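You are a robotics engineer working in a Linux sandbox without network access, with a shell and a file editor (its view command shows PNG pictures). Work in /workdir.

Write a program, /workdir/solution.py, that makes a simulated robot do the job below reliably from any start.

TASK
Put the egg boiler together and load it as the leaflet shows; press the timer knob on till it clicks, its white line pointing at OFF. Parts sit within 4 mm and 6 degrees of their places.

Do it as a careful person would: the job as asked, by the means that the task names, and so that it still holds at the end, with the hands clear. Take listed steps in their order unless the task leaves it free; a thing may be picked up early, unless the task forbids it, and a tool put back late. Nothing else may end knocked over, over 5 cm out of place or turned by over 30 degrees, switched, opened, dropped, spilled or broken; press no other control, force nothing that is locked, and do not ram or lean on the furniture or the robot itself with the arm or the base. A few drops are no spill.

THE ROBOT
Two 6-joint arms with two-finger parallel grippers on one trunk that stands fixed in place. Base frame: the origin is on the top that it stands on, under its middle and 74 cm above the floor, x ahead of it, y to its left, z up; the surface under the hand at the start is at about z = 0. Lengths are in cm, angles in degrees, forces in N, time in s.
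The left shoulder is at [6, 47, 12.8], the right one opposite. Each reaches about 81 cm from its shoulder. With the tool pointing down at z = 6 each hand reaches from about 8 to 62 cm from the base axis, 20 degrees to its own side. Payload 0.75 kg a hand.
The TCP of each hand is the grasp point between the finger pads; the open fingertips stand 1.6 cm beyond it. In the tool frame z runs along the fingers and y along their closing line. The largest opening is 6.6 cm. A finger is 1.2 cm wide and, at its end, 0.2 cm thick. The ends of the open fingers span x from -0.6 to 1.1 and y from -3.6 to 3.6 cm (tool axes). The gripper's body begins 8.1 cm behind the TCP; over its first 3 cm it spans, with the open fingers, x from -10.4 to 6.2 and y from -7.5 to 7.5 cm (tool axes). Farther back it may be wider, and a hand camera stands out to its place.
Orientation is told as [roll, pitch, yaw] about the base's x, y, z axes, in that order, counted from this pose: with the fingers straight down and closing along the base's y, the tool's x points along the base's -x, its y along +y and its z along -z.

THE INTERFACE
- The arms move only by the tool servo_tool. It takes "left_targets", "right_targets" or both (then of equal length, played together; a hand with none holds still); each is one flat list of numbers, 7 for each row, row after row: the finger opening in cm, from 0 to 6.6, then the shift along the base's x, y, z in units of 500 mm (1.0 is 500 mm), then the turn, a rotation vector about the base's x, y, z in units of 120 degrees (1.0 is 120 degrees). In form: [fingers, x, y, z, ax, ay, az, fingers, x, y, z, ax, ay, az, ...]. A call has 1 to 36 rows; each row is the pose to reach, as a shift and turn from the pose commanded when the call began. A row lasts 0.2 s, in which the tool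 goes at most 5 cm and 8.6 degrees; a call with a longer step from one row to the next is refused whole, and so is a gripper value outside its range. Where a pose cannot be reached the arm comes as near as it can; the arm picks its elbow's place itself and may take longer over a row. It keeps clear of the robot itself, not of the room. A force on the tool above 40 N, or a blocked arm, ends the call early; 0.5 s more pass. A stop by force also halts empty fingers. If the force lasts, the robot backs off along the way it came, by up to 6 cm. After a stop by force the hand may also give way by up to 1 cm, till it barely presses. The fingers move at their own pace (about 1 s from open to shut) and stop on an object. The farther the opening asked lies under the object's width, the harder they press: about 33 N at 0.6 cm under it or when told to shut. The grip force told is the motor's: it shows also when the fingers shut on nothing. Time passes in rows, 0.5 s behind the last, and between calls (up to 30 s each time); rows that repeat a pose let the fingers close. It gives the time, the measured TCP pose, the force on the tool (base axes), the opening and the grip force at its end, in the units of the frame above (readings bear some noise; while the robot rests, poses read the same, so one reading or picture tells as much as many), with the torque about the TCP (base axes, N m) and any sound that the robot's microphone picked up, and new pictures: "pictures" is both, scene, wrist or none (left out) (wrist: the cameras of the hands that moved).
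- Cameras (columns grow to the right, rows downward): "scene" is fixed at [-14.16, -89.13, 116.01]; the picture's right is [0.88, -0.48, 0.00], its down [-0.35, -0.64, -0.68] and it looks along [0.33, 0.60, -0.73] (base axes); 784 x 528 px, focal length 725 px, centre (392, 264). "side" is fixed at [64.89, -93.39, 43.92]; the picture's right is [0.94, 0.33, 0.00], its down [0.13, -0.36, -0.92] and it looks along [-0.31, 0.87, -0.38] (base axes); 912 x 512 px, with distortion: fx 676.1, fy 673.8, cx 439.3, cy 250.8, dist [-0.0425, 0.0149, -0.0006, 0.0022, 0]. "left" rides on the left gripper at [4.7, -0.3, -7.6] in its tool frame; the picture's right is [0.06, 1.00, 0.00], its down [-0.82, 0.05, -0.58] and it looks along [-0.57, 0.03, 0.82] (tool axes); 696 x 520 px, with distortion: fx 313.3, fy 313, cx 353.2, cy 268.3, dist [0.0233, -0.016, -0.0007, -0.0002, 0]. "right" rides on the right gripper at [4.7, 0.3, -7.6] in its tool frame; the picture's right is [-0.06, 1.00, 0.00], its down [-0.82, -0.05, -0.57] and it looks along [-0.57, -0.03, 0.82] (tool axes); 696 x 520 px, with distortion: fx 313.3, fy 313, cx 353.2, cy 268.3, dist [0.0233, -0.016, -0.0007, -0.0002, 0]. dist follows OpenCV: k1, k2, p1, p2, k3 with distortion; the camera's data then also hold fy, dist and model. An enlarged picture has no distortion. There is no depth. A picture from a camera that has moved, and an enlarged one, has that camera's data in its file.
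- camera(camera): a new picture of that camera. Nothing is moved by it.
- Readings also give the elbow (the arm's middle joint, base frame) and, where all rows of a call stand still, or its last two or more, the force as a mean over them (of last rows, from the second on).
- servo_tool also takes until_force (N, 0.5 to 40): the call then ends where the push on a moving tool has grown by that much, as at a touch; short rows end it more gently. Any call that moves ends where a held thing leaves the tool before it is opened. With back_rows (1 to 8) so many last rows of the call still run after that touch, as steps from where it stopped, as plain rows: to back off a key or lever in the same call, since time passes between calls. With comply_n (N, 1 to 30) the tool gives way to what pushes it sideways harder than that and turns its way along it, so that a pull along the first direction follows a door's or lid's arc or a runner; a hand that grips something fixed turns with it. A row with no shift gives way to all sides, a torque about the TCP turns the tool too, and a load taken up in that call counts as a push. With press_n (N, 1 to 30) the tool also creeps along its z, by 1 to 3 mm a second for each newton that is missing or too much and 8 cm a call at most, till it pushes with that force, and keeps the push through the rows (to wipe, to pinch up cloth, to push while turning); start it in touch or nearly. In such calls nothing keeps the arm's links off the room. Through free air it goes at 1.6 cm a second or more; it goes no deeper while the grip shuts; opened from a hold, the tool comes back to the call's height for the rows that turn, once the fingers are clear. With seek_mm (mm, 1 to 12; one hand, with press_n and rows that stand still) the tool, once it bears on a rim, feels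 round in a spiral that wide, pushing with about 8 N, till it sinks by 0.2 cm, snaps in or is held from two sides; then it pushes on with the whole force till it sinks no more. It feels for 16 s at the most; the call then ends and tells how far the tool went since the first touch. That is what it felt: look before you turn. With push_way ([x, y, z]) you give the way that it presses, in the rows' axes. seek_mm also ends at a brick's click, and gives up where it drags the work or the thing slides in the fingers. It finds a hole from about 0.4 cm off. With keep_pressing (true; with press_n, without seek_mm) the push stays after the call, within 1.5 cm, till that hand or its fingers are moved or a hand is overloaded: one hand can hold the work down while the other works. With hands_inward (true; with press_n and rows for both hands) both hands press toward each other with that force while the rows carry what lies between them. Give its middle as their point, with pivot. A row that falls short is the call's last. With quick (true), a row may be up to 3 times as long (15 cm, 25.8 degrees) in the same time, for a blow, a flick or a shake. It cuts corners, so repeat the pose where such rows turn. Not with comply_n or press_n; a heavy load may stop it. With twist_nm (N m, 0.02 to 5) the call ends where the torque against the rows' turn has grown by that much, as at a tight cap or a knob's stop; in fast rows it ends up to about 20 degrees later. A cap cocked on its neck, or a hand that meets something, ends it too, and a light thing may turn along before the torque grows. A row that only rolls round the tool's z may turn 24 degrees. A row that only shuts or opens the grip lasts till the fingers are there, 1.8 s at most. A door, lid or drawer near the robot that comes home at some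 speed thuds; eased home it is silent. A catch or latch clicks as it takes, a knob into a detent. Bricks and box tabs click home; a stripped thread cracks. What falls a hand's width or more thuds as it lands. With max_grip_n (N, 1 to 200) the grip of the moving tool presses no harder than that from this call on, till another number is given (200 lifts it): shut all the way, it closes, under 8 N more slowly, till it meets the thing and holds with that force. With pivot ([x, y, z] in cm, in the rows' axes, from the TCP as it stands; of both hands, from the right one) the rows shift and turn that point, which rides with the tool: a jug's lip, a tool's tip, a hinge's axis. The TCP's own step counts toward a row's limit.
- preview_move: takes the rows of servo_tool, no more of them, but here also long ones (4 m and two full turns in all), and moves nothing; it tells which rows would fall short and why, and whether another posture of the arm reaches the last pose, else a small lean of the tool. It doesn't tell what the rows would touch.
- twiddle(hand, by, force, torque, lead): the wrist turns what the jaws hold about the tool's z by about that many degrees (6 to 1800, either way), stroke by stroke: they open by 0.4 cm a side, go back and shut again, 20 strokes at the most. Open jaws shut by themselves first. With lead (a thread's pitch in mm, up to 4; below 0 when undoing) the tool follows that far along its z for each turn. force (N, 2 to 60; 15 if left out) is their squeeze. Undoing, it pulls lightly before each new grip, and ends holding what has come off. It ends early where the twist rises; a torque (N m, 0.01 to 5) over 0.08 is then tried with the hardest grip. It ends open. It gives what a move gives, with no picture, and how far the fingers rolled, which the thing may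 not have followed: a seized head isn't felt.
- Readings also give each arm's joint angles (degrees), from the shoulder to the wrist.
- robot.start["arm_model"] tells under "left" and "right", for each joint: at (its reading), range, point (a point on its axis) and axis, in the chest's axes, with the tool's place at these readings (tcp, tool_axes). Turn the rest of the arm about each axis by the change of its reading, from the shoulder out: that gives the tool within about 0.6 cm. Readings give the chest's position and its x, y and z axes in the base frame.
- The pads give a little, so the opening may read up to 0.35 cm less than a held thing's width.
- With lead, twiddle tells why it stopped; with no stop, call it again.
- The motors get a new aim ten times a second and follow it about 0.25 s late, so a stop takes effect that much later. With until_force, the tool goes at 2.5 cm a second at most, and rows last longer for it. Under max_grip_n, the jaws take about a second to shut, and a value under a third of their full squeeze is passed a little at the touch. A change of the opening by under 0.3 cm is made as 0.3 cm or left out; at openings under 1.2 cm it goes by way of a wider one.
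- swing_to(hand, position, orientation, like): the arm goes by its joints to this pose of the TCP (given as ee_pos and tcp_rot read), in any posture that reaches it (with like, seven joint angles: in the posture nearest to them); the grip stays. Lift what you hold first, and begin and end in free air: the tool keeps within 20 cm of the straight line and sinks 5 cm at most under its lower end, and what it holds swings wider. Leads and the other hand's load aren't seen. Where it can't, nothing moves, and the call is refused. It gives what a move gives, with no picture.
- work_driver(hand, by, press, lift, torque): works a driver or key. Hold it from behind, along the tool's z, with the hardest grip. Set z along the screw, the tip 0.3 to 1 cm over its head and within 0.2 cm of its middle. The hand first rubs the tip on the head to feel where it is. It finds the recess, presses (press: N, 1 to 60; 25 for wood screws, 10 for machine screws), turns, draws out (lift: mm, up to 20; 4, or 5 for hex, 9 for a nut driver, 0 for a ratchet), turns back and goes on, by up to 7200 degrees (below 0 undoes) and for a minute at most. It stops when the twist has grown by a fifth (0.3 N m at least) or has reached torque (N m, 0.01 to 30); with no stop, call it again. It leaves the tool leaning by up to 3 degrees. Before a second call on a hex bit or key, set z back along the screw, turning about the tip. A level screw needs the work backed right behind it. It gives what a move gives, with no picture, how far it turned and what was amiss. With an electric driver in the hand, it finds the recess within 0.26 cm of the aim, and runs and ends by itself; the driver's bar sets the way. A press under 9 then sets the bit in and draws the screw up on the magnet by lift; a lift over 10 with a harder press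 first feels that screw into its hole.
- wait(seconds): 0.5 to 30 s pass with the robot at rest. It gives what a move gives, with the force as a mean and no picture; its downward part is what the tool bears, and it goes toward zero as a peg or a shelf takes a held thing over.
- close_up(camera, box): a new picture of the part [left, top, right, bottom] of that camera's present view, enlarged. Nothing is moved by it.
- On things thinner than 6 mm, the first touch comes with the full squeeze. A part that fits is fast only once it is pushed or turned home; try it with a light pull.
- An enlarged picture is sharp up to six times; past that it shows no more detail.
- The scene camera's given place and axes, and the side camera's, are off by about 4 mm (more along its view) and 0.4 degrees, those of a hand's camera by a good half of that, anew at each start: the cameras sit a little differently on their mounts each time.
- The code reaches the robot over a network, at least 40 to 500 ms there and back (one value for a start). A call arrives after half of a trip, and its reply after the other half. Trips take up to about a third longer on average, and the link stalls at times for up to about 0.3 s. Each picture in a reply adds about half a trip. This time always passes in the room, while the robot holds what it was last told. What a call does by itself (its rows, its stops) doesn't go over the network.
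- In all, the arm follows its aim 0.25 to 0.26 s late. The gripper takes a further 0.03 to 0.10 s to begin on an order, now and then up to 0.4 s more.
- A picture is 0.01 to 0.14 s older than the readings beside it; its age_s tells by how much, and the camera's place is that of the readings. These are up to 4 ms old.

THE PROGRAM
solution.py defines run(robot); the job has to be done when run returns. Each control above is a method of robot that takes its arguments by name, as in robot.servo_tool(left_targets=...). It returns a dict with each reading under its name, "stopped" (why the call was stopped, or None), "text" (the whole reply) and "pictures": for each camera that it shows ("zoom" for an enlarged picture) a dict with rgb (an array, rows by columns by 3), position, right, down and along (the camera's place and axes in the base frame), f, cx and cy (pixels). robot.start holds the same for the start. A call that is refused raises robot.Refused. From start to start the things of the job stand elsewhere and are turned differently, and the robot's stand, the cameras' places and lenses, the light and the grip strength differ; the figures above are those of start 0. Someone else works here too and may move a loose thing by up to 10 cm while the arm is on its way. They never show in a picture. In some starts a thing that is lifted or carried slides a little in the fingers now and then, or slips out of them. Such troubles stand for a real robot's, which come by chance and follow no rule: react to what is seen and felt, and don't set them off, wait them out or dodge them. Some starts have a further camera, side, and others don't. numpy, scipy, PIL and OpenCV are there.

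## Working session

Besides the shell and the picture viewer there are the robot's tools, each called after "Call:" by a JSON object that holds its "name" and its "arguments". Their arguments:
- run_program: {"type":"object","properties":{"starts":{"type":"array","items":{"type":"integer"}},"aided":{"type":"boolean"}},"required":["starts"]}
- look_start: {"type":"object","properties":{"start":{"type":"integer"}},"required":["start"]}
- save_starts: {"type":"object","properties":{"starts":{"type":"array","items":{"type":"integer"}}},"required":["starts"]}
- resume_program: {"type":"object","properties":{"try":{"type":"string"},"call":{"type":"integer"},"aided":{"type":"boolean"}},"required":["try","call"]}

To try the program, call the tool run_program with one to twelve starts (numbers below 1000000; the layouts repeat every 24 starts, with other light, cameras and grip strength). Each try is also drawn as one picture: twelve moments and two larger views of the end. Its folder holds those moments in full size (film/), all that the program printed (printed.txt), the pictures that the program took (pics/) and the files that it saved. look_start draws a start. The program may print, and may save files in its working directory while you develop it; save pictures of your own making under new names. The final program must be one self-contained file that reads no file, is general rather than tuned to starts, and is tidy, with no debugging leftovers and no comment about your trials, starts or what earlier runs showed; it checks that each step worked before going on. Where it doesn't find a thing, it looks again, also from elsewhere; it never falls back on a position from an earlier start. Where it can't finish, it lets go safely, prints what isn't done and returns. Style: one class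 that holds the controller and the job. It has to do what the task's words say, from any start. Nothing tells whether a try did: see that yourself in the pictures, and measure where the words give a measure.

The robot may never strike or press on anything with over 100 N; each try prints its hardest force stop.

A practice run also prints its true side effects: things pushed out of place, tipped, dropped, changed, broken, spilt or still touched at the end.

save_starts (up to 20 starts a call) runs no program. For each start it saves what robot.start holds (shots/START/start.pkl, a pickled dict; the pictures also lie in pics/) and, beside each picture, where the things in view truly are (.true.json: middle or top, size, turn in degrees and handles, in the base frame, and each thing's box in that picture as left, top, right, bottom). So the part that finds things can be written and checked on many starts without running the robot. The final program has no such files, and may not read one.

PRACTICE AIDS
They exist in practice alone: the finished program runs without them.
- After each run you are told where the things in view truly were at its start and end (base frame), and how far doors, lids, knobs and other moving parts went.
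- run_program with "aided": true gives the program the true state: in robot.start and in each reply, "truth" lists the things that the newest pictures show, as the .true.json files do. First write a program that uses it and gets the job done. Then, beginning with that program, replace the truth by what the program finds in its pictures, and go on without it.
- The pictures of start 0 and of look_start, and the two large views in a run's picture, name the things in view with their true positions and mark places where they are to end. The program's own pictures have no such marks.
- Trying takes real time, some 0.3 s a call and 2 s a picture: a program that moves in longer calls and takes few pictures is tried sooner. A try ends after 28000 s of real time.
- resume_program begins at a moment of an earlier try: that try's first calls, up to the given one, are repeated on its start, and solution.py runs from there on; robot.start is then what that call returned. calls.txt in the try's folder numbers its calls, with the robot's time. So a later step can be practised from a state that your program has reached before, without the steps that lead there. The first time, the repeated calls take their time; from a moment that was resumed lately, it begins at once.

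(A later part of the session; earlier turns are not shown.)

```bash
cd /workdir && sed -n 1,420p core.py
```

```text
"""Assemble and load the egg boiler as its leaflet shows.

Every part has a model of its shape. Its outline is fitted to the cameras' pictures in one Kalman
filter that also learns the arms' joint offsets and the cameras' mounts. Grasps are chosen by reach
and clearance, and each part is looked at again once it has been let go.
Lengths are in cm and angles in radians unless they are written with DEG.
"""
import heapq
import re
from collections import Counter, namedtuple
from contextlib import suppress
from functools import lru_cache, partial

import cv2
import numpy as np
from scipy.spatial import ConvexHull
from scipy.spatial.transform import Rotation

DEG = np.pi / 180
HANDS = ("left", "right")
JOINT_AXES = (2, 1, 1, 2, 1, 2)


# ---------------------------------------------------------------- rigid motions (4 x 4, stackable)

def rigid(shift=(0, 0, 0), turn=(0, 0, 0)):
    shift, turn = np.broadcast_arrays(np.asarray(shift, float), np.asarray(turn, float))
    T = np.zeros(shift.shape[:-1] + (4, 4))
    T[..., :3, :3] = Rotation.from_rotvec(turn.reshape(-1, 3).copy()).as_matrix().reshape(T[..., :3, :3].shape)
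    T[..., :3, 3], T[..., 3, 3] = shift, 1
    return T


def about(axis, angle):
    return rigid(turn=np.multiply.outer(angle, np.eye(3)[axis]))


def along(axis, length):
    return rigid(np.multiply.outer(length, np.eye(3)[axis]))


def turn_of(T):
    return Rotation.from_matrix(T[..., :3, :3].reshape(-1, 3, 3)).as_rotvec().reshape(T.shape[:-2] + (3,))


def moved(T, points):
    return points @ T[..., :3, :3].swapaxes(-1, -2) + T[..., None, :3, 3]


def lean_of(T):
    return np.arctan2(norm(T[..., :2, 2]), T[..., 2, 2])


def adjoint(T):
    """Turns a twist (turn, shift) in the frame T into one in T's parent."""
    R = T[:3, :3]
    return np.block([[R, 0 * R], [np.cross(T[:3, 3], R.T).T, R]])


def norm(vectors):
    return np.linalg.norm(vectors, axis=-1)


def unit(vectors):
    return vectors / (norm(vectors)[..., None] + 1e-12)


inv = np.linalg.inv


# ---------------------------------------------------------------- shapes

# Weights on the log of (red, green, blue, the least of them, the most) that rise where a picture
# passes onto a thing of that colour.
COLOURS = {"red": (1, -1, 0, 0, 0), "yellow": (.5, .5, -1, 0, 0), "white": (.3, -.6, .3, 1, -.55),
           "black": (-.4, -.35, -.25, 0, 0), "steel": (-.1, -.5, 1, 0, 0), "haze": (0, 0, 1, 0, 0)}
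WEIGHTS = np.array(list(COLOURS.values()))
WHITE = list(COLOURS).index("white")
CELL = 0.025


def channels(rgb):
    return np.log(np.dstack([rgb, rgb.min(-1), rgb.max(-1)]) + 12)


def band(r0, r1, z0, z1):
    return [(r0, z0), (r1, z0), (r1, z1), (r0, z1)]


def solid(profile, colour=None, at=(0, 0), half=(0, 0), kind="opaque", lowest=-9, key=False):
    """An (r, z) profile swept round a point, or round a rectangle with the half sides `half`.

    It holds a distance table and samples of its edges with the normals of the faces that meet there.
    kind is opaque, clear, hole (cuts the solids before it) or mark (an outline without a body).
    Edges under `lowest` are left out. A key solid is one that shows how its part is turned.
    """
    profile, at, half = np.array(profile, float), np.array(at, float), np.array(half, float)
    count = 96 if profile[:, 0].max() > 3 else 48
    angle = np.arange(count + 1) * 2 * np.pi / count
    facet = np.c_[np.cos(angle), np.sin(angle)]
    out = unit(facet[1:] + facet[:-1])
    core = at + np.sign(out) * half
    rim, rim_out = core, out
    if half.any():
        for side in facet[:-1:count // 4].round():
            across = np.array([-side[1], side[0]])
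            offsets = np.linspace(-1, 1, 30)[:, None] * across * half
            rim, rim_out = np.r_[rim, at + side * half + offsets], np.r_[rim_out, side + 0 * offsets]
    step = np.roll(profile, -1, 0) - profile
    normal = unit(np.c_[step[:, 1], -step[:, 0]])

    def swept(rz, directions, origin=0):
        return np.c_[origin + rz[0] * directions, np.full(len(directions), rz[1])]

    edges = []
    for i, corner in enumerate(profile):
        if corner[0] > 0 and (kind != "hole" or corner[0] == profile[:, 0].min()):
            edges.append((swept(corner, rim_out, rim), swept(normal[i - 1], rim_out), swept(normal[i], rim_out)))
        if normal[i, 0] > 0.05 and kind != "hole":
            pieces = int(norm(step[i]) / 0.25) + 1
            edges += [(swept(corner + (k + 0.5) / pieces * step[i], out, core), swept(normal[i], facet[:-1]),
                       swept(normal[i], facet[1:])) for k in range(pieces)]
    edges = np.concatenate(edges, axis=1)
    low = np.array([-3, profile[:, 1].min() - 3])
    filled = np.zeros(((profile.max(0) + 3 - low) / CELL).astype(int)[::-1], np.uint8)
    for mirror in (1, -1):
        cv2.fillPoly(filled, [((profile * (mirror, 1) - low) / CELL).round().astype(np.int32)], 1)
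    table = CELL * (cv2.distanceTransform(1 - filled, cv2.DIST_L2, 0) - cv2.distanceTransform(filled, cv2.DIST_L2, 0))
    colour = list(COLOURS).index(colour) if colour else -1
    return {"colour": colour, "kind": kind, "key": key, "at": at, "half": half, "low": low, "table": table,
            "bore": profile[:, 0].min(), "edges": edges[:, edges[0, :, 2] > lowest]}


def distance(body, points):
    """From points to a solid, negative inside; a hole has its bore for an inside. True up to 3 cm."""
    r = norm(np.maximum(np.abs(points[..., :2] - body["at"]) - body["half"], 0))
    if body["kind"] == "hole":
        return r - body["bore"]
    rows, columns = body["table"].shape
    return body["table"][np.clip((points[..., 2] - body["low"][1]) / CELL + 0.5, 0, rows - 1).astype(int),
                         np.minimum((r - body["low"][0]) / CELL + 0.5, columns - 1).astype(int)]


def shape(solids, circles, turns=1, **more):
    """A part: its solids, the (radius, height, colour, sign) circles by which it is first spotted,
    and how many of its turns about z look alike (0: all of them)."""
    points = np.concatenate([s["edges"][0] for s in solids])
    hull = points[ConvexHull(points).vertices]
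    hull = hull[np.unique((hull / 0.8).round(), axis=0, return_index=True)[1]]
    middle = (points.min(0) + points.max(0)) / 2
    return {"solids": solids, "circles": circles, "turns": turns, "hull": hull, "middle": middle,
            "radius": norm(points - middle).max(), **more}


def holes(places, bore, colour):
    return [solid(band(bore, bore + 1, 0, .4), colour, place, kind="hole", key=True) for place in places]


def post(top, colour=None):
    return solid([(0, .4), (.5, .4), (.5, top - 1.3), (.8, top - 1.3), (.8, top), (0, top)], colour)


EGG_HOLES = [(3.1, 3.1), (3.1, -3.1), (-3.1, -3.1), (-3.1, 3.1)]
CUP_HOLES = [(0, 4.1), (0, -4.1)]
EGG = [(2.15 * np.sin(a) * (1 + .11 * np.cos(a)), -2.85 * np.cos(a)) for a in np.linspace(0, np.pi, 33)]
# Directions spread evenly over the sphere, among which an egg's axis is sought.
AXES = np.array([(np.sqrt(1 - z * z) * np.cos(2.39996 * i), np.sqrt(1 - z * z) * np.sin(2.39996 * i), z)
                 for i, z in enumerate(np.linspace(-1, 1, 4000))])

# Origins lie under the middle of each part, an egg's at its middle. The base's x points at OFF.
SHAPES = {
    "base": shape([
        solid([(6.67, 6.2), (8.35, 6.2), (8.35, 7), (7.65, 7), (7.65, 7.8), (7.45, 7.8), (7.45, 7), (6.67, 7)],
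              "black"),
        solid(band(4.78, 5.25, 4, 4.37), "black"),
        solid([(0, 0), (8.28, 0), (8.28, 6.1), (6.9, 6.1), (6.9, 3.95), (0, 3.95)]),
        solid(band(0, 1.8, 0, 3.1), "black", (9.5, 0), (2.15, 1.65), lowest=.2, key=True)],
        [(8.35, 6.6, "black", 1), (6.67, 6.4, "black", -1), (4.78, 3.4, "black", -1)]),
    "knob": shape([solid([(0, 0), (1.4, 0), (1.365, 1.78), (0, 1.78)], "red"),
                   solid(band(0, .02, 1.78, 1.8), "white", (.66, 0), (.67, .11), "mark", key=True)],
                  [(1.4, 1.1, "red", 1)]),
    "dish": shape([solid(band(0, 4.6, 1.56, 1.6), "steel", kind="mark"),
                   solid([(0, 0), (4.6, 0), (4.6, 1.5), (4.5, 1.5), (4.5, .1), (0, .1)])], [(4.6, 1.6, "steel", 1)], 0),
    "egg rack": shape([solid(band(0, 7.27, 0, .4), "red"), *holes(EGG_HOLES, 1.74, "red"), post(5.2, "red")],
                      [(7.2, .3, "red", 1)], 4),
    "egg": shape([solid(EGG, "white")], [(2.3, 2.4, "white", 1)], 0),
    "ring": shape([solid([(7.9, 0), (8.15, 0), (8.15, 6), (7.65, 6), (7.65, 6.8), (7.45, 6.8), (7.45, 6), (6.7, 6),
                          (6.7, 5.7), (7.9, 5.7)], "haze", kind="clear")],
                  [(6.7, 5.8, "haze", -1), (8.15, 5.8, "haze", 1)], 0),
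    "cup rack": shape([solid(band(0, 7.24, 0, .4), "white"), *holes(CUP_HOLES, 2.34, "white"), post(4.6)],
                      [(7.2, .3, "white", 1)], 2),
    "cup": shape([solid(band(0, 2.8, 1.3, 2.8), "yellow"),
                  solid([(0, 0), (1.5, 0), (2.1, .6), (2.1, 1.3), (0, 1.3)], "yellow", key=True),
                  solid(band(0, 2.5, 2.78, 2.8), "black", kind="mark", key=True)],
                 [(2.8, 2.1, "yellow", 1)], 0),
    "lid": shape([solid([(0, 0), (8.15, 0), (8.15, 2.6), (7, 4.6), (3.8, 6.1), (0, 6.12)], "haze", kind="clear"),
                  solid([(0, 6.12), (.9, 6.12), (.9, 7.15), (1.5, 7.15), (1.5, 8.32), (0, 8.4)], "black")],
                 [(1.5, 7.7, "black", 1), (8.15, 1.5, "haze", 1)], 0),
}
PARTS = ["base", "knob", "dish", "egg rack", "egg 1", "egg 2", "egg 3", "egg 4", "ring", "cup rack",
         "cup 1", "cup 2", "lid"]
PROBES = [(0, 0), (0, 0), (.15, .15), (-.15, -.15), (.15, -.15), (-.15, .15)]  # offsets for a part that catches
BOARD = 0.8
SWELL = 0.5
Setback = RuntimeError  # a step did not work; the job recovers and tries again


def kind_of(name):
    return name.rstrip(" 1234")


def parts_of(kind):
    return [name for name in PARTS if kind_of(name) == kind]


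def other_of(hand):
    return HANDS[hand == "left"]


def tipped(name, T):
    """Whether a part that should stand lies on its side or on its head."""
    return kind_of(name) != "egg" and lean_of(T) > 45 * DEG


def resting(name, turns, point):
    """Poses of the part with these turns, its middle over the point and its lowest corner level with it."""
    model = SHAPES[kind_of(name)]
    poses = turns @ rigid(-model["middle"])
    return rigid(point) @ along(2, -moved(poses, model["hull"])[..., 2].min(-1)) @ poses


# The gripper in its tool frame, as convex blocks; the fingers' y counts from their pads.
FINGER = [[(x, y, 1.6) for x in (-.08, .9) for y in (0, .17)]
          + [(-2, .5, -3), (2.4, .5, -3), (-1.9, 2.8, -3), (1.9, 2.8, -3)],
          [(x, y, z) for x, z in ((-2, -3), (2.3, -2.6), (3.1, -3.3), (3.1, -4.6), (-2.6, -4.3), (-2, -7.5), (2, -7.5))
           for y in (.5, 2.9)]]
TIP = np.array([.41, 0, 1.6])
BODY = [[(x, y, z) for x in xs for y in (-wide, wide) for z in zs] for xs, wide, zs in (
    ((-2.3, 2.3), 7.5, (-7.2, -10.2)), ((2.3, 6.2), 1.2, (-6.6, -8.9)), ((-10.8, -3), 2.8, (-9.2, -14)),
    ((-3.5, 3.2), 3.2, (-10, -22)))]


def gripper_blocks(opening):
    return [(np.array(block) + (0, opening / 2, 0)) * (1, side, 1) for block in FINGER for side in (1, -1)] + [
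        np.array(block, float) for block in BODY]


@lru_cache
def gripper_cloud(opening):
    """Points on the gripper's edges; the two fingertips come first."""
    lines = [np.linspace(block[a], block[b], int(norm(block[a] - block[b]) / (.5 if i < 2 else 1.3)) + 2)
             for i, block in enumerate(gripper_blocks(opening))
             for a, b in {tuple(sorted(face[[k, k - 1]])) for face in ConvexHull(block).simplices for k in range(3)}]
    return np.unique(np.concatenate(lines).round(1), axis=0)


# How each kind is gripped: at (r, z), with the fingertips `reach` beyond that and, given room, `deeper`
# still; the width there, the openings to come and to go with, the squeeze (N), the most that the tool may
# lean (degrees), the heights over its seat from which the part comes down and at which it enters, and
# how far it is carried in a row.
Grip = namedtuple("Grip", "r z reach deeper width come go force lean above enters pace")
GRIPS = {
    "knob": Grip(0, 1.2, .5, .2, 2.8, 4, 3.5, 200, 45, 3, 1.2, 3),
    "dish": Grip(4.55, 1.35, .35, .5, .1, 1.3, .6, 200, 20, 5, .9, 3),
    "egg rack": Grip(0, 4.55, .5, .7, 1.6, 6.6, 4, 200, 45, 3.5, 1.3, 3),
    "egg": Grip(0, -.3, .8, .6, 4.3, 6.5, 5.4, 19, 55, 4, .9, 1.6),
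    "ring": Grip(7.42, 5.85, .8, .6, 1.45, 4, 2.8, 200, 35, 7, 1.3, 3),
    "cup rack": Grip(0, 3.95, .5, .7, 1.6, 6.6, 4, 200, 50, 3.5, 1.3, 3),
    "cup": Grip(0, 2.15, .4, .3, 5.6, 6.6, 6.6, 12, 45, 3.5, 1.4, 2),
    "lid": Grip(0, 7.75, .5, .6, 3, 6.6, 5, 200, 55, 6, 1.3, 3),
}

# What each kind rests on in the end, and where.
SEATS = {"knob": ("base", [(10.83, 0, 3.02)]), "dish": ("base", [(0, 0, 4)]), "egg rack": ("base", [(0, 0, 7)]),
         "egg": ("egg rack", [(*hole, 2.2) for hole in EGG_HOLES]), "ring": ("base", [(0, 0, 7)]),
         "cup rack": ("ring", [(0, 0, 6)]), "cup": ("cup rack", [(*hole, -.9) for hole in CUP_HOLES]),
         "lid": ("ring", [(0, 0, 6)])}


class EggBoilerJob:
    """The controller of both arms and the job that they do."""

    def __init__(self, robot):
        self.robot = robot
        model = robot.start["arm_model"]
        self.shoulder = {h: np.add(model[h]["point"][1], robot.start["chest position"]) for h in HANDS}
        joints = np.array([model["left"]["point"][j] for j in (1, 3, 5)] + [model["left"]["tcp"]])
        self.links = norm(np.diff(joints, axis=0))
        self.limits = DEG * np.array([(-170, 170), (-90, 78), (22, 163), (-168, 168), (16, 121), (-168, 168)])
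        self.sag, self.play = DEG * np.array([(0, -1.1, -.6, 0, 0, 0), (.3, .7, .4, .12, .12, .3)])
        self.stiffness = np.array([4300, 26500, 22700, 1040, 3710, 1040])  # N cm for each radian
        self.slack = {h: np.zeros(6) for h in HANDS}
        self.opening = {h: 6.6 for h in HANDS}
        self.begun = {}  # where each part that has been handled first stood
        self.done, self.gaps, self.surveys, self.tried = set(), {}, 0, []
        self.tries, self.clicked, self.hand, self.source = Counter(), False, "left", None
        self.reading = robot.start
        self.joints = {h: self.read_joints(h) for h in HANDS}
        self.lens = {name: robot.start["pictures"][name] for name in HANDS}

        # The filter: six errors (turn, shift) for each frame, and for each arm's joint offsets.
        frames = list(HANDS) + [c + " camera" for c in self.lens] + PARTS
        self.slot = {n: slice(6 * i, 6 * i + 6) for i, n in enumerate(frames + [h + " joints" for h in HANDS])}
        self.cov = np.eye(6 * len(self.slot))
        self.offset = {h: np.zeros(6) for h in HANDS}
        self.parent, self.local, self.votes = {}, {}, {}
        for hand in HANDS:
            self.put(hand, rigid(), None, .2 * DEG, .1)
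            self.cov[self.slot[hand + " joints"], self.slot[hand + " joints"]] = np.diag(
                (DEG * np.array([2, 1, 1.2, 3.5, 2, 3.5])) ** 2)
        for name, lens in self.lens.items():
            T = rigid(lens["position"])
            T[:3, :3] = np.transpose([lens["right"], lens["down"], lens["along"]])
            self.put(name + " camera", rigid(T[:3, 3], turn_of(T)), name, .4 * DEG, .4)

    # ------------------------------------------------------------ kinematics

    def chain(self, hand, q):
        """The frames of the six joints and of the tool, for angles (heading, upper arm's lean, elbow,
        forearm's roll, wrist's bend, tool's roll)."""
        upper, fore, tool = self.links
        frames = [rigid(self.shoulder[hand])]
        for i, (axis, length) in enumerate(zip(JOINT_AXES, (0, upper, 0, fore, 0, tool))):
            frames.append(frames[-1] @ about(axis, q[..., i]) @ along(2, length))
        return frames

    def angles(self, hand, T, least=0):
        """Joint angles for tool poses, with the wrist bent forward and the elbow up and bent by `least` or more."""
        upper, fore, tool = self.links
        wrist = T[..., :3, 3] - tool * T[..., :3, 2] - self.shoulder[hand]
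        span = norm(wrist)
        heading = np.arctan2(wrist[..., 1], wrist[..., 0])
        elbow = np.arccos(np.clip((span ** 2 - upper ** 2 - fore ** 2) / (2 * upper * fore), -1, np.cos(least)))
        lean = np.arccos(wrist[..., 2] / span) - np.arctan2(fore * np.sin(elbow), upper + fore * np.cos(elbow))
        R = inv(about(2, heading) @ about(1, lean + elbow)) @ T
        return np.stack([heading, lean, elbow, np.arctan2(R[..., 1, 2], R[..., 0, 2]),
                         np.arccos(np.clip(R[..., 2, 2], -1, 1)), np.arctan2(R[..., 2, 1], -R[..., 2, 0])], -1)

    def read_joints(self, hand):
        turn = Rotation.from_euler("xyz", self.reading[hand + "_tcp_rot"], degrees=True).as_rotvec()
        return self.angles(hand, rigid(self.reading[hand + "_ee_pos"], turn) @ about(1, np.pi))

    def solve(self, hand, T):
        """The joint readings at which the tool truly stands at T. The elbow never straightens, or it might flip."""
        return self.angles(hand, T @ inv(self.local[hand]), 19 * DEG) - self.offset[hand]

    def strain(self, hand, T, roughly=False):
        """How awkward poses are for the arm; infinite where it cannot take them or has its wrist over its
        shoulder. Those that it needs to take only roughly may lie beyond its reach."""
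        q = self.solve(hand, T)
        room = np.minimum(q - self.limits[:, 0], self.limits[:, 1] - q)
        cost = np.maximum(1 - room / (DEG * np.array([20, 10, 20, 20, 15, 20])), 0) ** 2 @ (1, 1, 2, 1, 1, 1)
        allowed = (room > 0) | roughly & (np.arange(6) == 2) & (q < np.pi / 2)
        ahead = np.sin(q[..., 1:3].cumsum(-1)) @ self.links[:2] > 8
        return np.where(allowed.all(-1) & ahead, cost + .05 * (q[..., [3, 5]] ** 2).sum(-1), np.inf)

    # ------------------------------------------------------------ the filter

    def pose(self, name):
        if name in HANDS:
            return self.tool_poses(name, self.joints[name])
        return self.pose(self.parent[name]) @ self.local[name] if self.parent[name] else self.local[name]

    def twists(self, name):
        """How each of the filter's errors moves that frame."""
        S = self.twists(self.parent[name]) if self.parent[name] else np.zeros((6, len(self.cov)))
        S[:, self.slot[name]] = adjoint(self.pose(name))
        if name in HANDS:
            frames = self.chain(name, self.joints[name] + self.offset[name])
            S[:, self.slot[name + " joints"]] = np.transpose(
                [adjoint(T)[:, axis] for T, axis in zip(frames, JOINT_AXES)])
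        return S

    def put(self, name, T, parent, turn, shift, pivot=(0, 0, 0)):
        """Set a frame anew, unsure by `turn` about `pivot` and by `shift`, in its own axes."""
        self.parent[name], self.local[name] = parent, inv(self.pose(parent)) @ T if parent else T
        self.cov[self.slot[name]] = self.cov[:, self.slot[name]] = 0
        self.loosen(name, turn, shift, pivot)

    def loosen(self, name, turn, shift, pivot=(0, 0, 0)):
        spread = adjoint(rigid(pivot)) * np.r_[np.broadcast_to(turn, 3), np.broadcast_to(shift, 3)]
        self.cov[self.slot[name], self.slot[name]] += spread @ spread.T

    def nudge(self, change):
        for name, T in self.local.items():
            self.local[name] = T @ rigid(change[self.slot[name]][3:], change[self.slot[name]][:3])
        for hand in HANDS:
            self.offset[hand] = self.offset[hand] + change[self.slot[hand + " joints"]]

    def snapshot(self):
        return tuple(part.copy() for part in (self.parent, self.local, self.offset, self.votes, self.cov))

    def restore(self, state):
        self.parent, self.local, self.offset, self.votes, self.cov = (part.copy() for part in state)

    def known(self):
        """The parts whose poses are known, with those of all that they rest on."""
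        names = []
        for name in PARTS:
            if name in self.local and self.parent[name] in (None, *HANDS, *names):
                names.append(name)
        return names

    def carried(self, name):
        return name in HANDS or bool(self.parent[name]) and self.carried(self.parent[name])

    def forget(self, name):
        self.local.pop(name, None)
        self.votes.pop(name, None)

    def middle(self, name):
        return moved(self.pose(name), SHAPES[kind_of(name)]["middle"][None])[0]

    # ------------------------------------------------------------ seeing

    def project(self, view, points):
        """Pixels and depths of points in the base frame."""
        seen = moved(inv(self.pose(view["frame"])), points)
        depth = np.maximum(seen[..., 2], .1)
        return seen[..., :2] / depth[..., None] * view["f"] + (view["cx"] - .5, view["cy"] - .5), depth
```

```bash
cd /workdir && sed -n 420,860p core.py
```

```text
        return seen[..., :2] / depth[..., None] * view["f"] + (view["cx"] - .5, view["cy"] - .5), depth

    def picture(self, camera, points=None, margin=1.5):
        """A picture enlarged round these points, or of the whole view; None if they lie outside it."""
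        size = np.array(self.lens[camera]["rgb"].shape[1::-1])
        low, high = np.zeros(2), size
        if points is not None:
            pixels, depth = self.project({**self.lens[camera], "frame": camera + " camera"}, points)
            pad = margin * self.lens[camera]["f"] / depth.mean()
            low, high = np.maximum(pixels.min(0) - pad, 0), np.minimum(pixels.max(0) + pad, size)
            if (high - low < pad).any():
                return None
            half = size / 2 * max(((high - low) / size).max(), 1 / 5)
            centre = np.clip((low + high) / 2, half, size - half)
            low, high = centre - half, centre + half
        reply = self.robot.close_up(camera=camera, box=[int(round(c)) for c in (*low, *high)])
        self.listen(reply)
        shot = reply["pictures"]["zoom"]
        return {"frame": camera + " camera", "f": shot["f"], "cx": shot["cx"], "cy": shot["cy"], "size": size,
                "image": cv2.GaussianBlur(shot["rgb"].astype(np.float32), (0, 0), 1)}

    @staticmethod
    def sample(image, pixels):
        pixels = pixels.astype(np.float32)
        return cv2.remap(image, pixels[..., 0], pixels[..., 1], cv2.INTER_LINEAR, borderMode=cv2.BORDER_REPLICATE)

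    def in_view(self, view, points):
        """Which points lie in the picture and behind neither gripper."""
        pixels, depth = self.project(view, points)
        free = (pixels > 4).all(-1) & (pixels < view["size"] - 5).all(-1) & (depth > 1)
        for hand in HANDS:
            to_tool = inv(self.pose(hand))
            eye, ends = (to_tool @ self.pose(view["frame"]))[:3, 3], moved(to_tool, points[free])
            blocks = gripper_blocks(self.reading[hand + "_gripper_width"])
            hidden = np.zeros(len(ends), bool)
            for block in blocks[:4] if view["frame"].startswith(hand) else blocks:
                planes = ConvexHull(block).equations
                gap, rate = .15 - planes[:, 3] - planes[:, :3] @ eye, (ends - eye) @ planes[:, :3].T + 1e-9
                hidden |= (np.where(rate < 0, gap / rate, 0).max(1, initial=0)
                           < np.where(rate > 0, gap / rate, 1).min(1, initial=1))
            free[free] = ~hidden
        return free

    def outline(self, view, name, T, spacing=5, others=True):
        """The part's outline as it would show at T: its points, their normals and (key flag, colour, 0)."""
        eye = (inv(T) @ self.pose(view["frame"]))[:3, 3]
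        found = []
        for body in SHAPES[kind_of(name)]["solids"]:
            if body["colour"] >= 0:
                points, one, two = body["edges"]
                a, b = ((eye - points) * one).sum(1), ((eye - points) * two).sum(1)
                keep = np.nonzero(a * b < 0)[0]
                cells = self.project(view, moved(T, points[keep]))[0] // spacing
                keep = keep[np.unique(cells @ (1e5, 1), return_index=True)[1]]
                normals = unit(np.abs(b[keep, None]) * one[keep] + np.abs(a[keep, None]) * two[keep])
                found.append(np.stack([points[keep], normals, 0 * normals + (body["key"], body["colour"], 0)]))
        edge = np.concatenate(found, axis=1)
        edge = edge[:, self.in_view(view, moved(T, edge[0]))]
        # Drop what a solid hides, a clear one from close by, and what has its own colour for a background.
        start = moved(T, edge[0] + .1 * edge[1])
        ray = unit(self.pose(view["frame"])[:3, 3] - start)
        keep = np.ones(len(start), bool)
        for other in [name] + [n for n in self.known() if others and n != name]:
            model, to_part = SHAPES[kind_of(other)], inv(T if other == name else self.pose(other))
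            origin, way = moved(to_part, start), ray @ to_part[:3, :3].T
            nearest = ((model["middle"] - origin) * way).sum(1)
            near = np.nonzero(keep & (norm(origin + nearest[:, None] * way - model["middle"]) < model["radius"]))[0]
            steps = nearest[near, None] + np.arange(model["radius"], -model["radius"], -.03 * spacing)
            trace = origin[near, None] + steps[..., None] * way[near, None]
            hit = np.zeros(steps.shape, int)
            for body in model["solids"]:
                if body["kind"] != "mark":
                    inside, alike = distance(body, trace) < 0, edge[2, near, 1:2] == body["colour"]
                    if body["kind"] == "clear" and other != name:
                        alike = edge[2, near, 1:2] == WHITE
                        inside &= (np.abs(steps) < 1.5) & (alike | (steps > 0))
                    hit = np.where(inside, (1 + alike) * (body["kind"] != "hole"), hit)
            first = np.arange(len(near)), (hit > 0).argmax(1)
            keep[near] = (hit[first] == 0) | (hit[first] == 1) & (steps[first] < .3)
        return edge[:, keep]

    def trace(self, view, T, edge):
        """An outline in the picture: pixels, outward directions, and how a twist moves it outward."""
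        points, camera = moved(T, edge[0]), self.pose(view["frame"])
        pixels, depth = self.project(view, points)
        out = unit(edge[1] @ T[:3, :3].T @ camera[:3, :2])
        slope = np.c_[out * view["f"], -(out * (pixels - (view["cx"], view["cy"]))).sum(1)] / depth[:, None]
        slope = slope @ camera[:3, :3].T
        return pixels, out, np.c_[np.cross(points, slope), slope]

    def best_shift(self, view, pixels, out, edge, window):
        """The shift of an outline within the window that best parts its colours, and its score."""
        step = max(1.5, window / 12)
        grid = np.mgrid[-window:window + .1:step, -window:window + .1:step].reshape(2, -1, 1).transpose(1, 2, 0)
        inner, outer = (channels(self.sample(view["image"], pixels + grid + side * (step + 1) * out))
                        for side in (-1, 1))
        score = np.clip(((inner - outer) * WEIGHTS[edge[2, :, 1].astype(int)]).sum(2), -.1, .25).mean(1) / .25
        best = (score - .03 * norm(grid[:, 0]) / window).argmax()
        return grid[best, 0], score[best]

    def edges(self, view, pixels, out, edge, reach, shaded=False):
        """The likeliest edge across each outline point, and its strength from 0 to 1. In the hand's
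        shade, white may be darker than its background."""
        steps = np.arange(-reach - 2, reach + 2.1, .5)
        line = pixels[:, None] + steps[:, None] * out[:, None]
        rgb = sum(self.sample(view["image"], line + side * out[:, None, ::-1] * (1, -1)) for side in (-2, 0, 2)) / 3
        feature = (channels(rgb) * WEIGHTS[edge[2, :, 1:2].astype(int)]).sum(2)
        drop, change, steps = (feature[:, :-4] - feature[:, 4:]) / 2, norm(rgb[:, :-4] - rgb[:, 4:]), steps[2:-2]
        if shaded:
            drop = np.maximum(drop, (edge[2, :, 1:2] == WHITE) * .4 * change / (norm(rgb[:, 2:-2]) + 20))
        before, here, after = change[:, :-2], change[:, 1:-1], change[:, 2:]
        drop = np.where((here > before) & (here >= after), np.maximum(drop[:, 1:-1] - .006, 0), 0)
        best = (drop / (drop + .08) * np.exp(-(steps[1:-1] / reach) ** 2)).argmax(1)
        at = np.arange(len(pixels)), best
        fine = np.clip((before[at] - after[at]) / np.minimum(before[at] - 2 * here[at] + after[at], -1e-6), -1, 1)
        return pixels + (steps[best + 1] + fine / 4)[:, None] * out, drop[at] / (drop[at] + .015)

    def fit(self, view, name, keys=True, fixed=None):
        """Update the filter from the part's outline, with or without its key solids, or from a fixed one.
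        Gives the share of it that the picture bears out, or None if too little of it is in view."""
        def outline():
            whole = self.outline(view, name, self.pose(name)) if fixed is None else fixed
            return whole[:, whole[2, :, 0] <= keys]

        edge, change = outline(), np.zeros(len(self.cov))
        if edge.shape[1] < 12:
            return None
        prior = inv(self.cov)
        S = self.twists(name) - self.twists(view["frame"])
        pixels, out, slope = self.trace(view, self.pose(name), edge)
        doubt = np.sqrt(np.einsum("ij,jk,ik->i", slope, S @ self.cov @ S.T, slope)).max()
        depth = self.project(view, moved(self.pose(name), edge[0]))[1].mean()
        scale = view["f"] / depth
        shift, _ = self.best_shift(view, pixels, out, edge, min(3 * doubt + 3, (5 if name == "base" else 3) * scale))
        noise, swell = np.hypot(.5, .02 * scale), 0
        for turn, reach in enumerate(np.geomspace(np.clip(doubt, 4, max(4, .8 * scale)), 2 + noise, 6)):
            if turn in (2, 4):
                edge = outline()
                if edge.shape[1] < 12:
                    return 0
            pixels, out, _ = self.trace(view, self.pose(name), edge)
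            target, strength = self.edges(view, pixels + shift * (turn == 0), out, edge, reach, depth < 20)
            S = self.twists(name) - self.twists(view["frame"])
            miss = ((pixels + shift * (turn == 0) - target) * out).sum(1) - swell
            for _ in range(3):
                weight = strength / (1 + (miss / max(noise, reach / 3)) ** 2) ** 2 * min(1, 40 / len(miss)) / noise ** 2
                pixels, _, slope = self.trace(view, self.pose(name), edge)
                miss = ((pixels - target) * out).sum(1)
                # Blur swells or shrinks a whole outline by part of a pixel; that is estimated along.
                share = weight / (weight.sum() + 1 / SWELL ** 2)
                weighed = (slope - share @ slope).T * weight
                information = prior + S.T @ (weighed @ slope) @ S
                step = np.linalg.solve(information, -prior @ change - S.T @ (weighed @ miss))
                self.nudge(step)
                change += step
                miss += slope @ (S @ step)
                swell = share @ miss
                miss -= swell
        self.cov = inv(information)
        self.cov = (self.cov + self.cov.T) / 2
        borne, key = strength / (1 + (miss / (2 * noise)) ** 4), edge[2, :, 0] > 0
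        if name in self.votes:
            self.vote(view, name, target, out, weight)
        support = min(borne.mean(), borne[key].mean() + .15) if key.sum() > 8 else borne.mean()
        return support - max(change @ prior @ change - 25, 0) / 100

    def vote(self, view, name, pixels, out, weight):
        """Add up how badly each axis explains an egg's outline. One view leaves two axes open, which
        mirror each other; the sum over several views tells them apart."""
        rays = (pixels - (view["cx"] - .5, view["cy"] - .5)) / view["f"]
        normals = unit(np.c_[out, -(out * rays).sum(1)]) @ self.pose(view["frame"])[:3, :3].T
        cosines = np.linspace(-1, 1, 101)
        extent = (np.c_[np.sqrt(1 - cosines ** 2), cosines] @ np.transpose(EGG)).max(1)
        gaps = np.interp(AXES @ normals.T, cosines, extent)
        gaps -= gaps @ (np.linalg.pinv(normals * np.sqrt(weight)[:, None]) * np.sqrt(weight)).T @ normals.T
        pixel = norm(self.middle(name) - self.pose(view["frame"])[:3, 3]) / view["f"]
        cost = np.log(1 + gaps ** 2 / (.02 ** 2 + pixel ** 2 / 4)) @ weight * 20 / (weight.sum() + 1e-9)
        self.votes[name] = self.votes[name] + cost

    def favoured(self, name):
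        """Poses of an egg where it is, with its axes in the order of the votes."""
        x, y, z = AXES[np.argsort(self.votes[name])[:150]].T
        return rigid(self.pose(name)[:3, 3]) @ about(2, np.arctan2(y, x)) @ about(1, np.arccos(z))

    def point(self, name, T):
        self.put(name, T, self.parent[name], (.08, .08, .01), .7)

    def match(self, view, name, keys=True):
        """Fit the part. An egg is then turned to the axis that its views favour, if that is another."""
        support, votes = self.fit(view, name, keys), self.votes.get(name)
        if support and name in self.votes and votes[AXES @ self.pose(name)[:3, 2] > .98].min() > votes.min() + 1:
            self.point(name, self.favoured(name)[0])
            support, self.votes[name] = self.fit(view, name), votes
        return support

    def unsettle(self, name, shift):
        """Allow for a part's having moved by about `shift`. What stands on the table or has been seen
        to sit right keeps its height, and but for an egg it stays flat."""
        model, egg = SHAPES[kind_of(name)], kind_of(name) == "egg"
        free = self.parent[name] in HANDS or (not self.parent[name] if egg else name in set(self.begun) - self.done)
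        self.loosen(name, np.array([free or egg, free or egg, model["turns"] > 0]) * shift / model["radius"],
                    np.array([1, 1, free or .1 * egg]) * shift, model["middle"])

    def track(self, view, name):
        """Fit a known part and, if that goes poorly, once more as if it had moved. The freer a fit, the more of
        it must be borne out. Gives that share: 0 if the part is not there, None if the view cannot tell."""
        before = best = self.snapshot()
        seen, keys = 0, SHAPES[kind_of(name)]["turns"] > 0 and not tipped(name, self.pose(name))
        for shift in (0, .7):
            if seen < self.enough(name) + .15:
                self.restore(before)
                if shift and name in self.votes:
                    self.point(name, self.likeliest(view, name, self.favoured(name)[:150:4], .6)[0])
                self.unsettle(name, shift)
                S = adjoint(inv(self.pose(name)))[3:] @ (self.twists(name) - self.twists(view["frame"]))
                needed = max(seen, self.enough(name) - .07) + .175 * ((S @ self.cov @ S.T).diagonal().max() > .4)
                support = self.match(view, name, keys)
                if support is None and not shift:
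                    seen = None
                    break
                if support and support > needed:
                    seen, best = support, self.snapshot()
        self.restore(best)
        return seen

    @staticmethod
    def enough(name):
        return {"ring": .3, "lid": .3, "base": .4, "egg": .5}.get(kind_of(name), .5)

    def hull(self, *names):
        return np.concatenate([moved(self.pose(name), SHAPES[kind_of(name)]["hull"]) for name in names])

    def footing(self, name):
        return np.r_[self.middle(name)[:2], self.hull(name)[:, 2].min()]

    def look(self, camera, *names):
        """Take a close picture of these parts and track them; tells of the last one."""
        view = self.picture(camera, self.hull(*names))
        return view and [self.track(view, name) for name in names][-1]

    def discover(self, view, name):
        """Search a whole picture for the part, and make sure of it in a close one."""
        before = self.snapshot()
        if not self.find(view, name):
            return False
        turned, model = self.pose(name) @ about(2, np.arange(0, 360, 45) * DEG), SHAPES[kind_of(name)]
        close = self.picture(view["frame"].split()[0], moved(turned, model["hull"]).reshape(-1, 3))
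        spot = np.r_[moved(turned, model["middle"][None]).mean(0)[0, :2], self.level(name) if self.parent[name] else 0]
        self.restore(before)
        return self.find(close, name, [spot])

    def level(self, name):
        """How much higher the part rests on the boiler than on the table; 0 before its turn has come."""
        return self.places(name)[0][2] - self.lies(name)[0, 2, 3] if name in self.begun else 0

    def spots(self, view, name, level):
        """Free places at this level at which the picture shows the part's circles, the best first."""
        cell = .25
        x, y = np.mgrid[6:68:cell, -62:62:cell]
        ground = np.dstack([x, y, np.full(x.shape, level)])
        score, circles = 0, SHAPES[kind_of(name)]["circles"]
        for radius, height, colour, sign in circles:
            points = ground + (0, 0, height + BOARD)
            feature = channels(self.sample(view["image"], self.project(view, points)[0])) @ COLOURS[colour]
            slope = np.array(np.gradient(cv2.GaussianBlur(feature, (0, 0), 1.2)))
            free = cv2.resize(self.in_view(view, points[::4, ::4].reshape(-1, 3)).astype(float).reshape(
                points[::4, ::4].shape[:2]), feature.shape[::-1]) > .9
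            slope *= free / (np.hypot(*slope) + .02)
            cells = int(radius / cell) + 5
            offsets = np.mgrid[-cells:cells + 1, -cells:cells + 1] * cell
            span = np.hypot(*offsets) + 1e-9
            ring = np.exp(-((span - radius) / .35) ** 2)
            kernels = -sign * offsets / span * ring / ring.sum() / len(circles)
            score = score + sum(cv2.filter2D(s, -1, k, borderType=cv2.BORDER_CONSTANT) for s, k in zip(slope, kernels))
        peaks = (score == cv2.dilate(score, np.ones((11, 11)))) & (score > .15)
        if level:
            peaks &= norm(ground[..., :2] - self.places(name)[0][:2]) < 11
        for other in self.known():
            radius = SHAPES[kind_of(other)]["radius"]
            rival = kind_of(other) == kind_of(name) or not level and radius > SHAPES[kind_of(name)]["radius"] / 2
            if rival and self.parent[other] not in HANDS:
                peaks &= norm(ground[..., :2] - self.middle(other)[:2]) > .55 * radius + 1
        return list(ground[peaks][np.argsort(-score[peaks])][:4])

    def lies(self, name):
        """The ways in which a loose part may rest, as poses over a point of the table, upright first. After
        a fall a small part may have tipped over, and a large one may lean on something."""
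        around = about(2, np.arange(0, 360, 20) * DEG)
        if kind_of(name) == "egg":
            return np.concatenate([along(2, [3, 4.2]), along(2, 2.3) @ around @ about(1, 90 * DEG)])
        if name not in self.begun:
            return along(2, [0 if name == "base" else .7])
        ends, lean = ((0, 180), 90) if kind_of(name) in ("knob", "cup") else ((0,), 22)
        return resting(name, np.r_[about(1, DEG * np.array(ends)), around @ about(1, lean * DEG)], (0, 0, .7))

    def put_loose(self, name, T, level=0):
        """Enter a part that rests at about T, on the table or, higher up, on the boiler."""
        support = SEATS[kind_of(name)][0] if level else None
        if kind_of(name) == "egg":
            self.votes[name] = (3. * (np.abs(AXES[:, 2] - .65) < .3) + 5 * (AXES[:, 2] < -.35)) * (not level)
            self.put(name, T, support, (.2, .2, .01), 1)
        elif lean_of(T) > 15 * DEG:
            self.put(name, T, support, (.2, .2, .15), 1.5)
        else:
            tilt, height = {"base": (.1, .03), "ring": (4, .4), "lid": (4, .4)}.get(
                name, (6, .6) if name in self.begun else (.5, .4))
            self.put(name, T, support, (tilt * DEG, tilt * DEG, .15 if SHAPES[kind_of(name)]["turns"] else .01),
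                     (2, 2, height))

    def likeliest(self, view, name, poses, slip, keyed=False):
        """These poses of the part, ordered by how well the picture shows its body, or else its key solids,
        within `slip` cm of them."""
        scores = np.zeros(len(poses))
        for i, T in enumerate(poses):
            edge = self.outline(view, name, T, 8, others=False)
            edge = edge[:, edge[2, :, 0] == keyed]
            if edge.shape[1] > 2:
                scale = view["f"] / self.project(view, T[None, :3, 3])[1][0]
                pixels, out, _ = self.trace(view, T, edge)
                scores[i] = self.best_shift(view, pixels, out, edge, max(slip * scale, 1.5))[1]
                scores[i] = (scores[i] - .3) * len(pixels) if keyed else scores[i]
        return poses[np.argsort(-scores)]

    def find(self, view, name, spots=None):
        """Search a picture for a part whose place is not known. All over the picture its round body is
        sought; at given spots its turn is found too. A fallen pose needs more proof than an upright one."""
        self.forget(name)
        before, best = self.snapshot(), (self.enough(name) + (.1 if kind_of(name) == "egg" else .05), None)
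        turns, closely = SHAPES[kind_of(name)]["turns"], spots is not None
        twins = [other for other in self.known() if kind_of(other) == kind_of(name)]
        if not closely:
            spots = [spot for level in {0, self.level(name)} for spot in self.spots(view, name, level)]
        for spot in spots:
            lies = rigid(spot) @ self.lies(name)
            for T in lies[0], *self.likeliest(view, name, lies[1:], max(.6, SHAPES[kind_of(name)]["radius"] / 5))[:2]:
                self.put_loose(name, T, spot[2])
                support = self.match(view, name, keys=closely and not turns)
                if turns and closely and support:
                    turned = self.pose(name) @ about(2, np.arange(0, 360 / turns, 3) * DEG)
                    T = self.likeliest(view, name, turned, .1, keyed=True)[0]
                    self.restore(before)
                    self.put_loose(name, T, spot[2])
                    support = self.fit(view, name)
                support = (support or 0) - .18 * (kind_of(name) != "egg" and lean_of(T) > 15 * DEG)
                if (support > best[0] and self.shown(view, name, closely) > .7
                        and not any(norm(self.middle(name) - self.middle(twin)) < 3 for twin in twins)):
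                    best = support, self.snapshot()
                self.restore(before)
        if best[1]:
            self.restore(best[1])
        return bool(best[1])

    def shown(self, view, name, keys=True):
        """The share of the part's solids, of the key ones or of the others, that lies in the picture's free area."""
        groups = [[body["edges"][0, ::5] for body in SHAPES[kind_of(name)]["solids"] if body["key"] == key]
                  for key in {False, keys}]
        return min(self.in_view(view, moved(self.pose(name), np.concatenate(group))).mean()
                   for group in groups if group)

    def find_fingers(self, hand):
        """Learn from the open fingertips how the camera sits on its hand."""
        eye, pieces = self.local[hand + " camera"][:3, 3], []
        for side in (1, -1):
            corners = np.array([(1.15, .74, .6), (.9, .17, 1.6), (.9, 0, 1.6), (-.08, 0, 1.6), (-.5, .115, .6)])
            corners = (corners + (0, self.reading[hand + "_gripper_width"] / 2, 0)) * (1, side, 1)
            for a, b in zip(corners[[0, 2, 3]], corners[[1, 3, 4]]):
                points = a + np.linspace(.15, .85, 10)[:, None] * (b - a)
                normals = unit(np.cross(b - a, points - eye))
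                normals *= np.sign(normals @ (a - corners.mean(0)))[:, None]
                pieces.append([points, normals, 0 * points + (0, list(COLOURS).index("black"), 0)])
        edge = np.concatenate(pieces, axis=1)
        view, before = self.picture(hand, moved(self.pose(hand), edge[0]), .8), self.snapshot()
        if self.fit(view, hand, fixed=edge) < .6:
            self.restore(before)
            return False
        return True

    # ------------------------------------------------------------ moving

    def listen(self, reply):
        """The knob snaps on, and pops when it comes off again."""
        for sound in re.findall("snap|click|pop", str(reply.get("heard"))):
            self.clicked = sound != "pop"

    def note(self, reply):
        """Take in a reply's readings. What the arm's model misses fades as the arm moves on."""
        self.reading = reply
        self.listen(reply)
        for hand in HANDS:
            q = self.read_joints(hand)
            travel = norm(q - self.joints[hand])
            self.joints[hand] = q
            if travel > .3 * DEG:
                kept = .9 * np.exp(-travel / (60 * DEG))
                self.local[hand] = rigid(kept * self.local[hand][:3, 3], kept * turn_of(self.local[hand]))
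                self.cov[self.slot[hand]] *= kept
                self.cov[:, self.slot[hand]] *= kept
                self.loosen(hand, .2 * DEG * np.sqrt(1 - kept ** 2), .1 * np.sqrt(1 - kept ** 2))

    def follow(self, hand, path, rest=1, **options):
        """Drive through joint readings, one a row. Each joint's aim leads it by its sag and its play,
        which makes up for weight and friction. Tells whether the arm got through."""
        last, slack, aims = self.joints[hand], self.slack[hand], []
        origin = last + slack
        for q in path:
            going = np.abs(q - last) > .04 * DEG
            slack, last = np.where(going, np.sign(q - last) * self.play, slack), np.where(going, q, last)
            aims.append(last + slack)
        poses = self.chain(hand, np.array([origin] + aims + aims[-1:] * rest) + self.sag)[-1]
        while len(poses) > 1:
            turns = turn_of(poses[1:37] @ inv(poses[0]))
            count = int(np.cumprod(norm(turns) < 150 * DEG).sum())
            rows = np.c_[np.full(count, self.opening[hand]), (poses[1:count + 1, :3, 3] - poses[0, :3, 3]) / 50,
                         turns[:count] / (120 * DEG)]
            self.note(self.robot.servo_tool(**{hand + "_targets": rows.ravel().tolist()}, **options))
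            poses = poses[count:]
            if self.reading["stopped"] or norm((self.chain(hand, self.joints[hand])[-1] - poses[0])[:3, 3]) > 4:
                self.slack[hand] = np.zeros(6)
                return False
        self.slack[hand] = np.clip(aims[-1] - self.joints[hand], -self.play, self.play)
        return True

    def paced(self, hand, waypoints, pace):
        """Rows along a line of joint waypoints, at most `pace` cm apart and eased at both ends."""
        line = np.concatenate([np.linspace(a, b, 12, endpoint=False) for a, b in zip(waypoints, waypoints[1:])]
                              + [waypoints[-1:]])
        poses = self.chain(hand, line)[-1]
        length = np.r_[0, np.cumsum(np.maximum.reduce([
            norm(np.diff(poses[:, :3, 3], axis=0)) / pace, norm(turn_of(poses[1:] @ inv(poses[:-1]))) / (7 * DEG),
            np.abs(np.diff(line, axis=0)).max(1) / (9 * DEG)]) + 1e-9)]
        count = int(length[-1]) + (3 if length[-1] > 1 else 1)
        speed = np.minimum(1, np.minimum(np.arange(1, count + 1), np.arange(count, 0, -1)) / 3 + .1)
        marks = np.cumsum(speed) / speed.sum() * length[-1]
        return np.transpose([np.interp(marks, length, column) for column in line.T])

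    def straight(self, hand, start, end):
        """Joint waypoints along a straight line of the tool."""
        share = np.linspace(0, 1, 7)[:, None]
        poses = rigid(turn=share * turn_of(end @ inv(start))) @ start
        poses[:, :3, 3] = start[:3, 3] + share * (end - start)[:3, 3]
        return self.solve(hand, poses)
```

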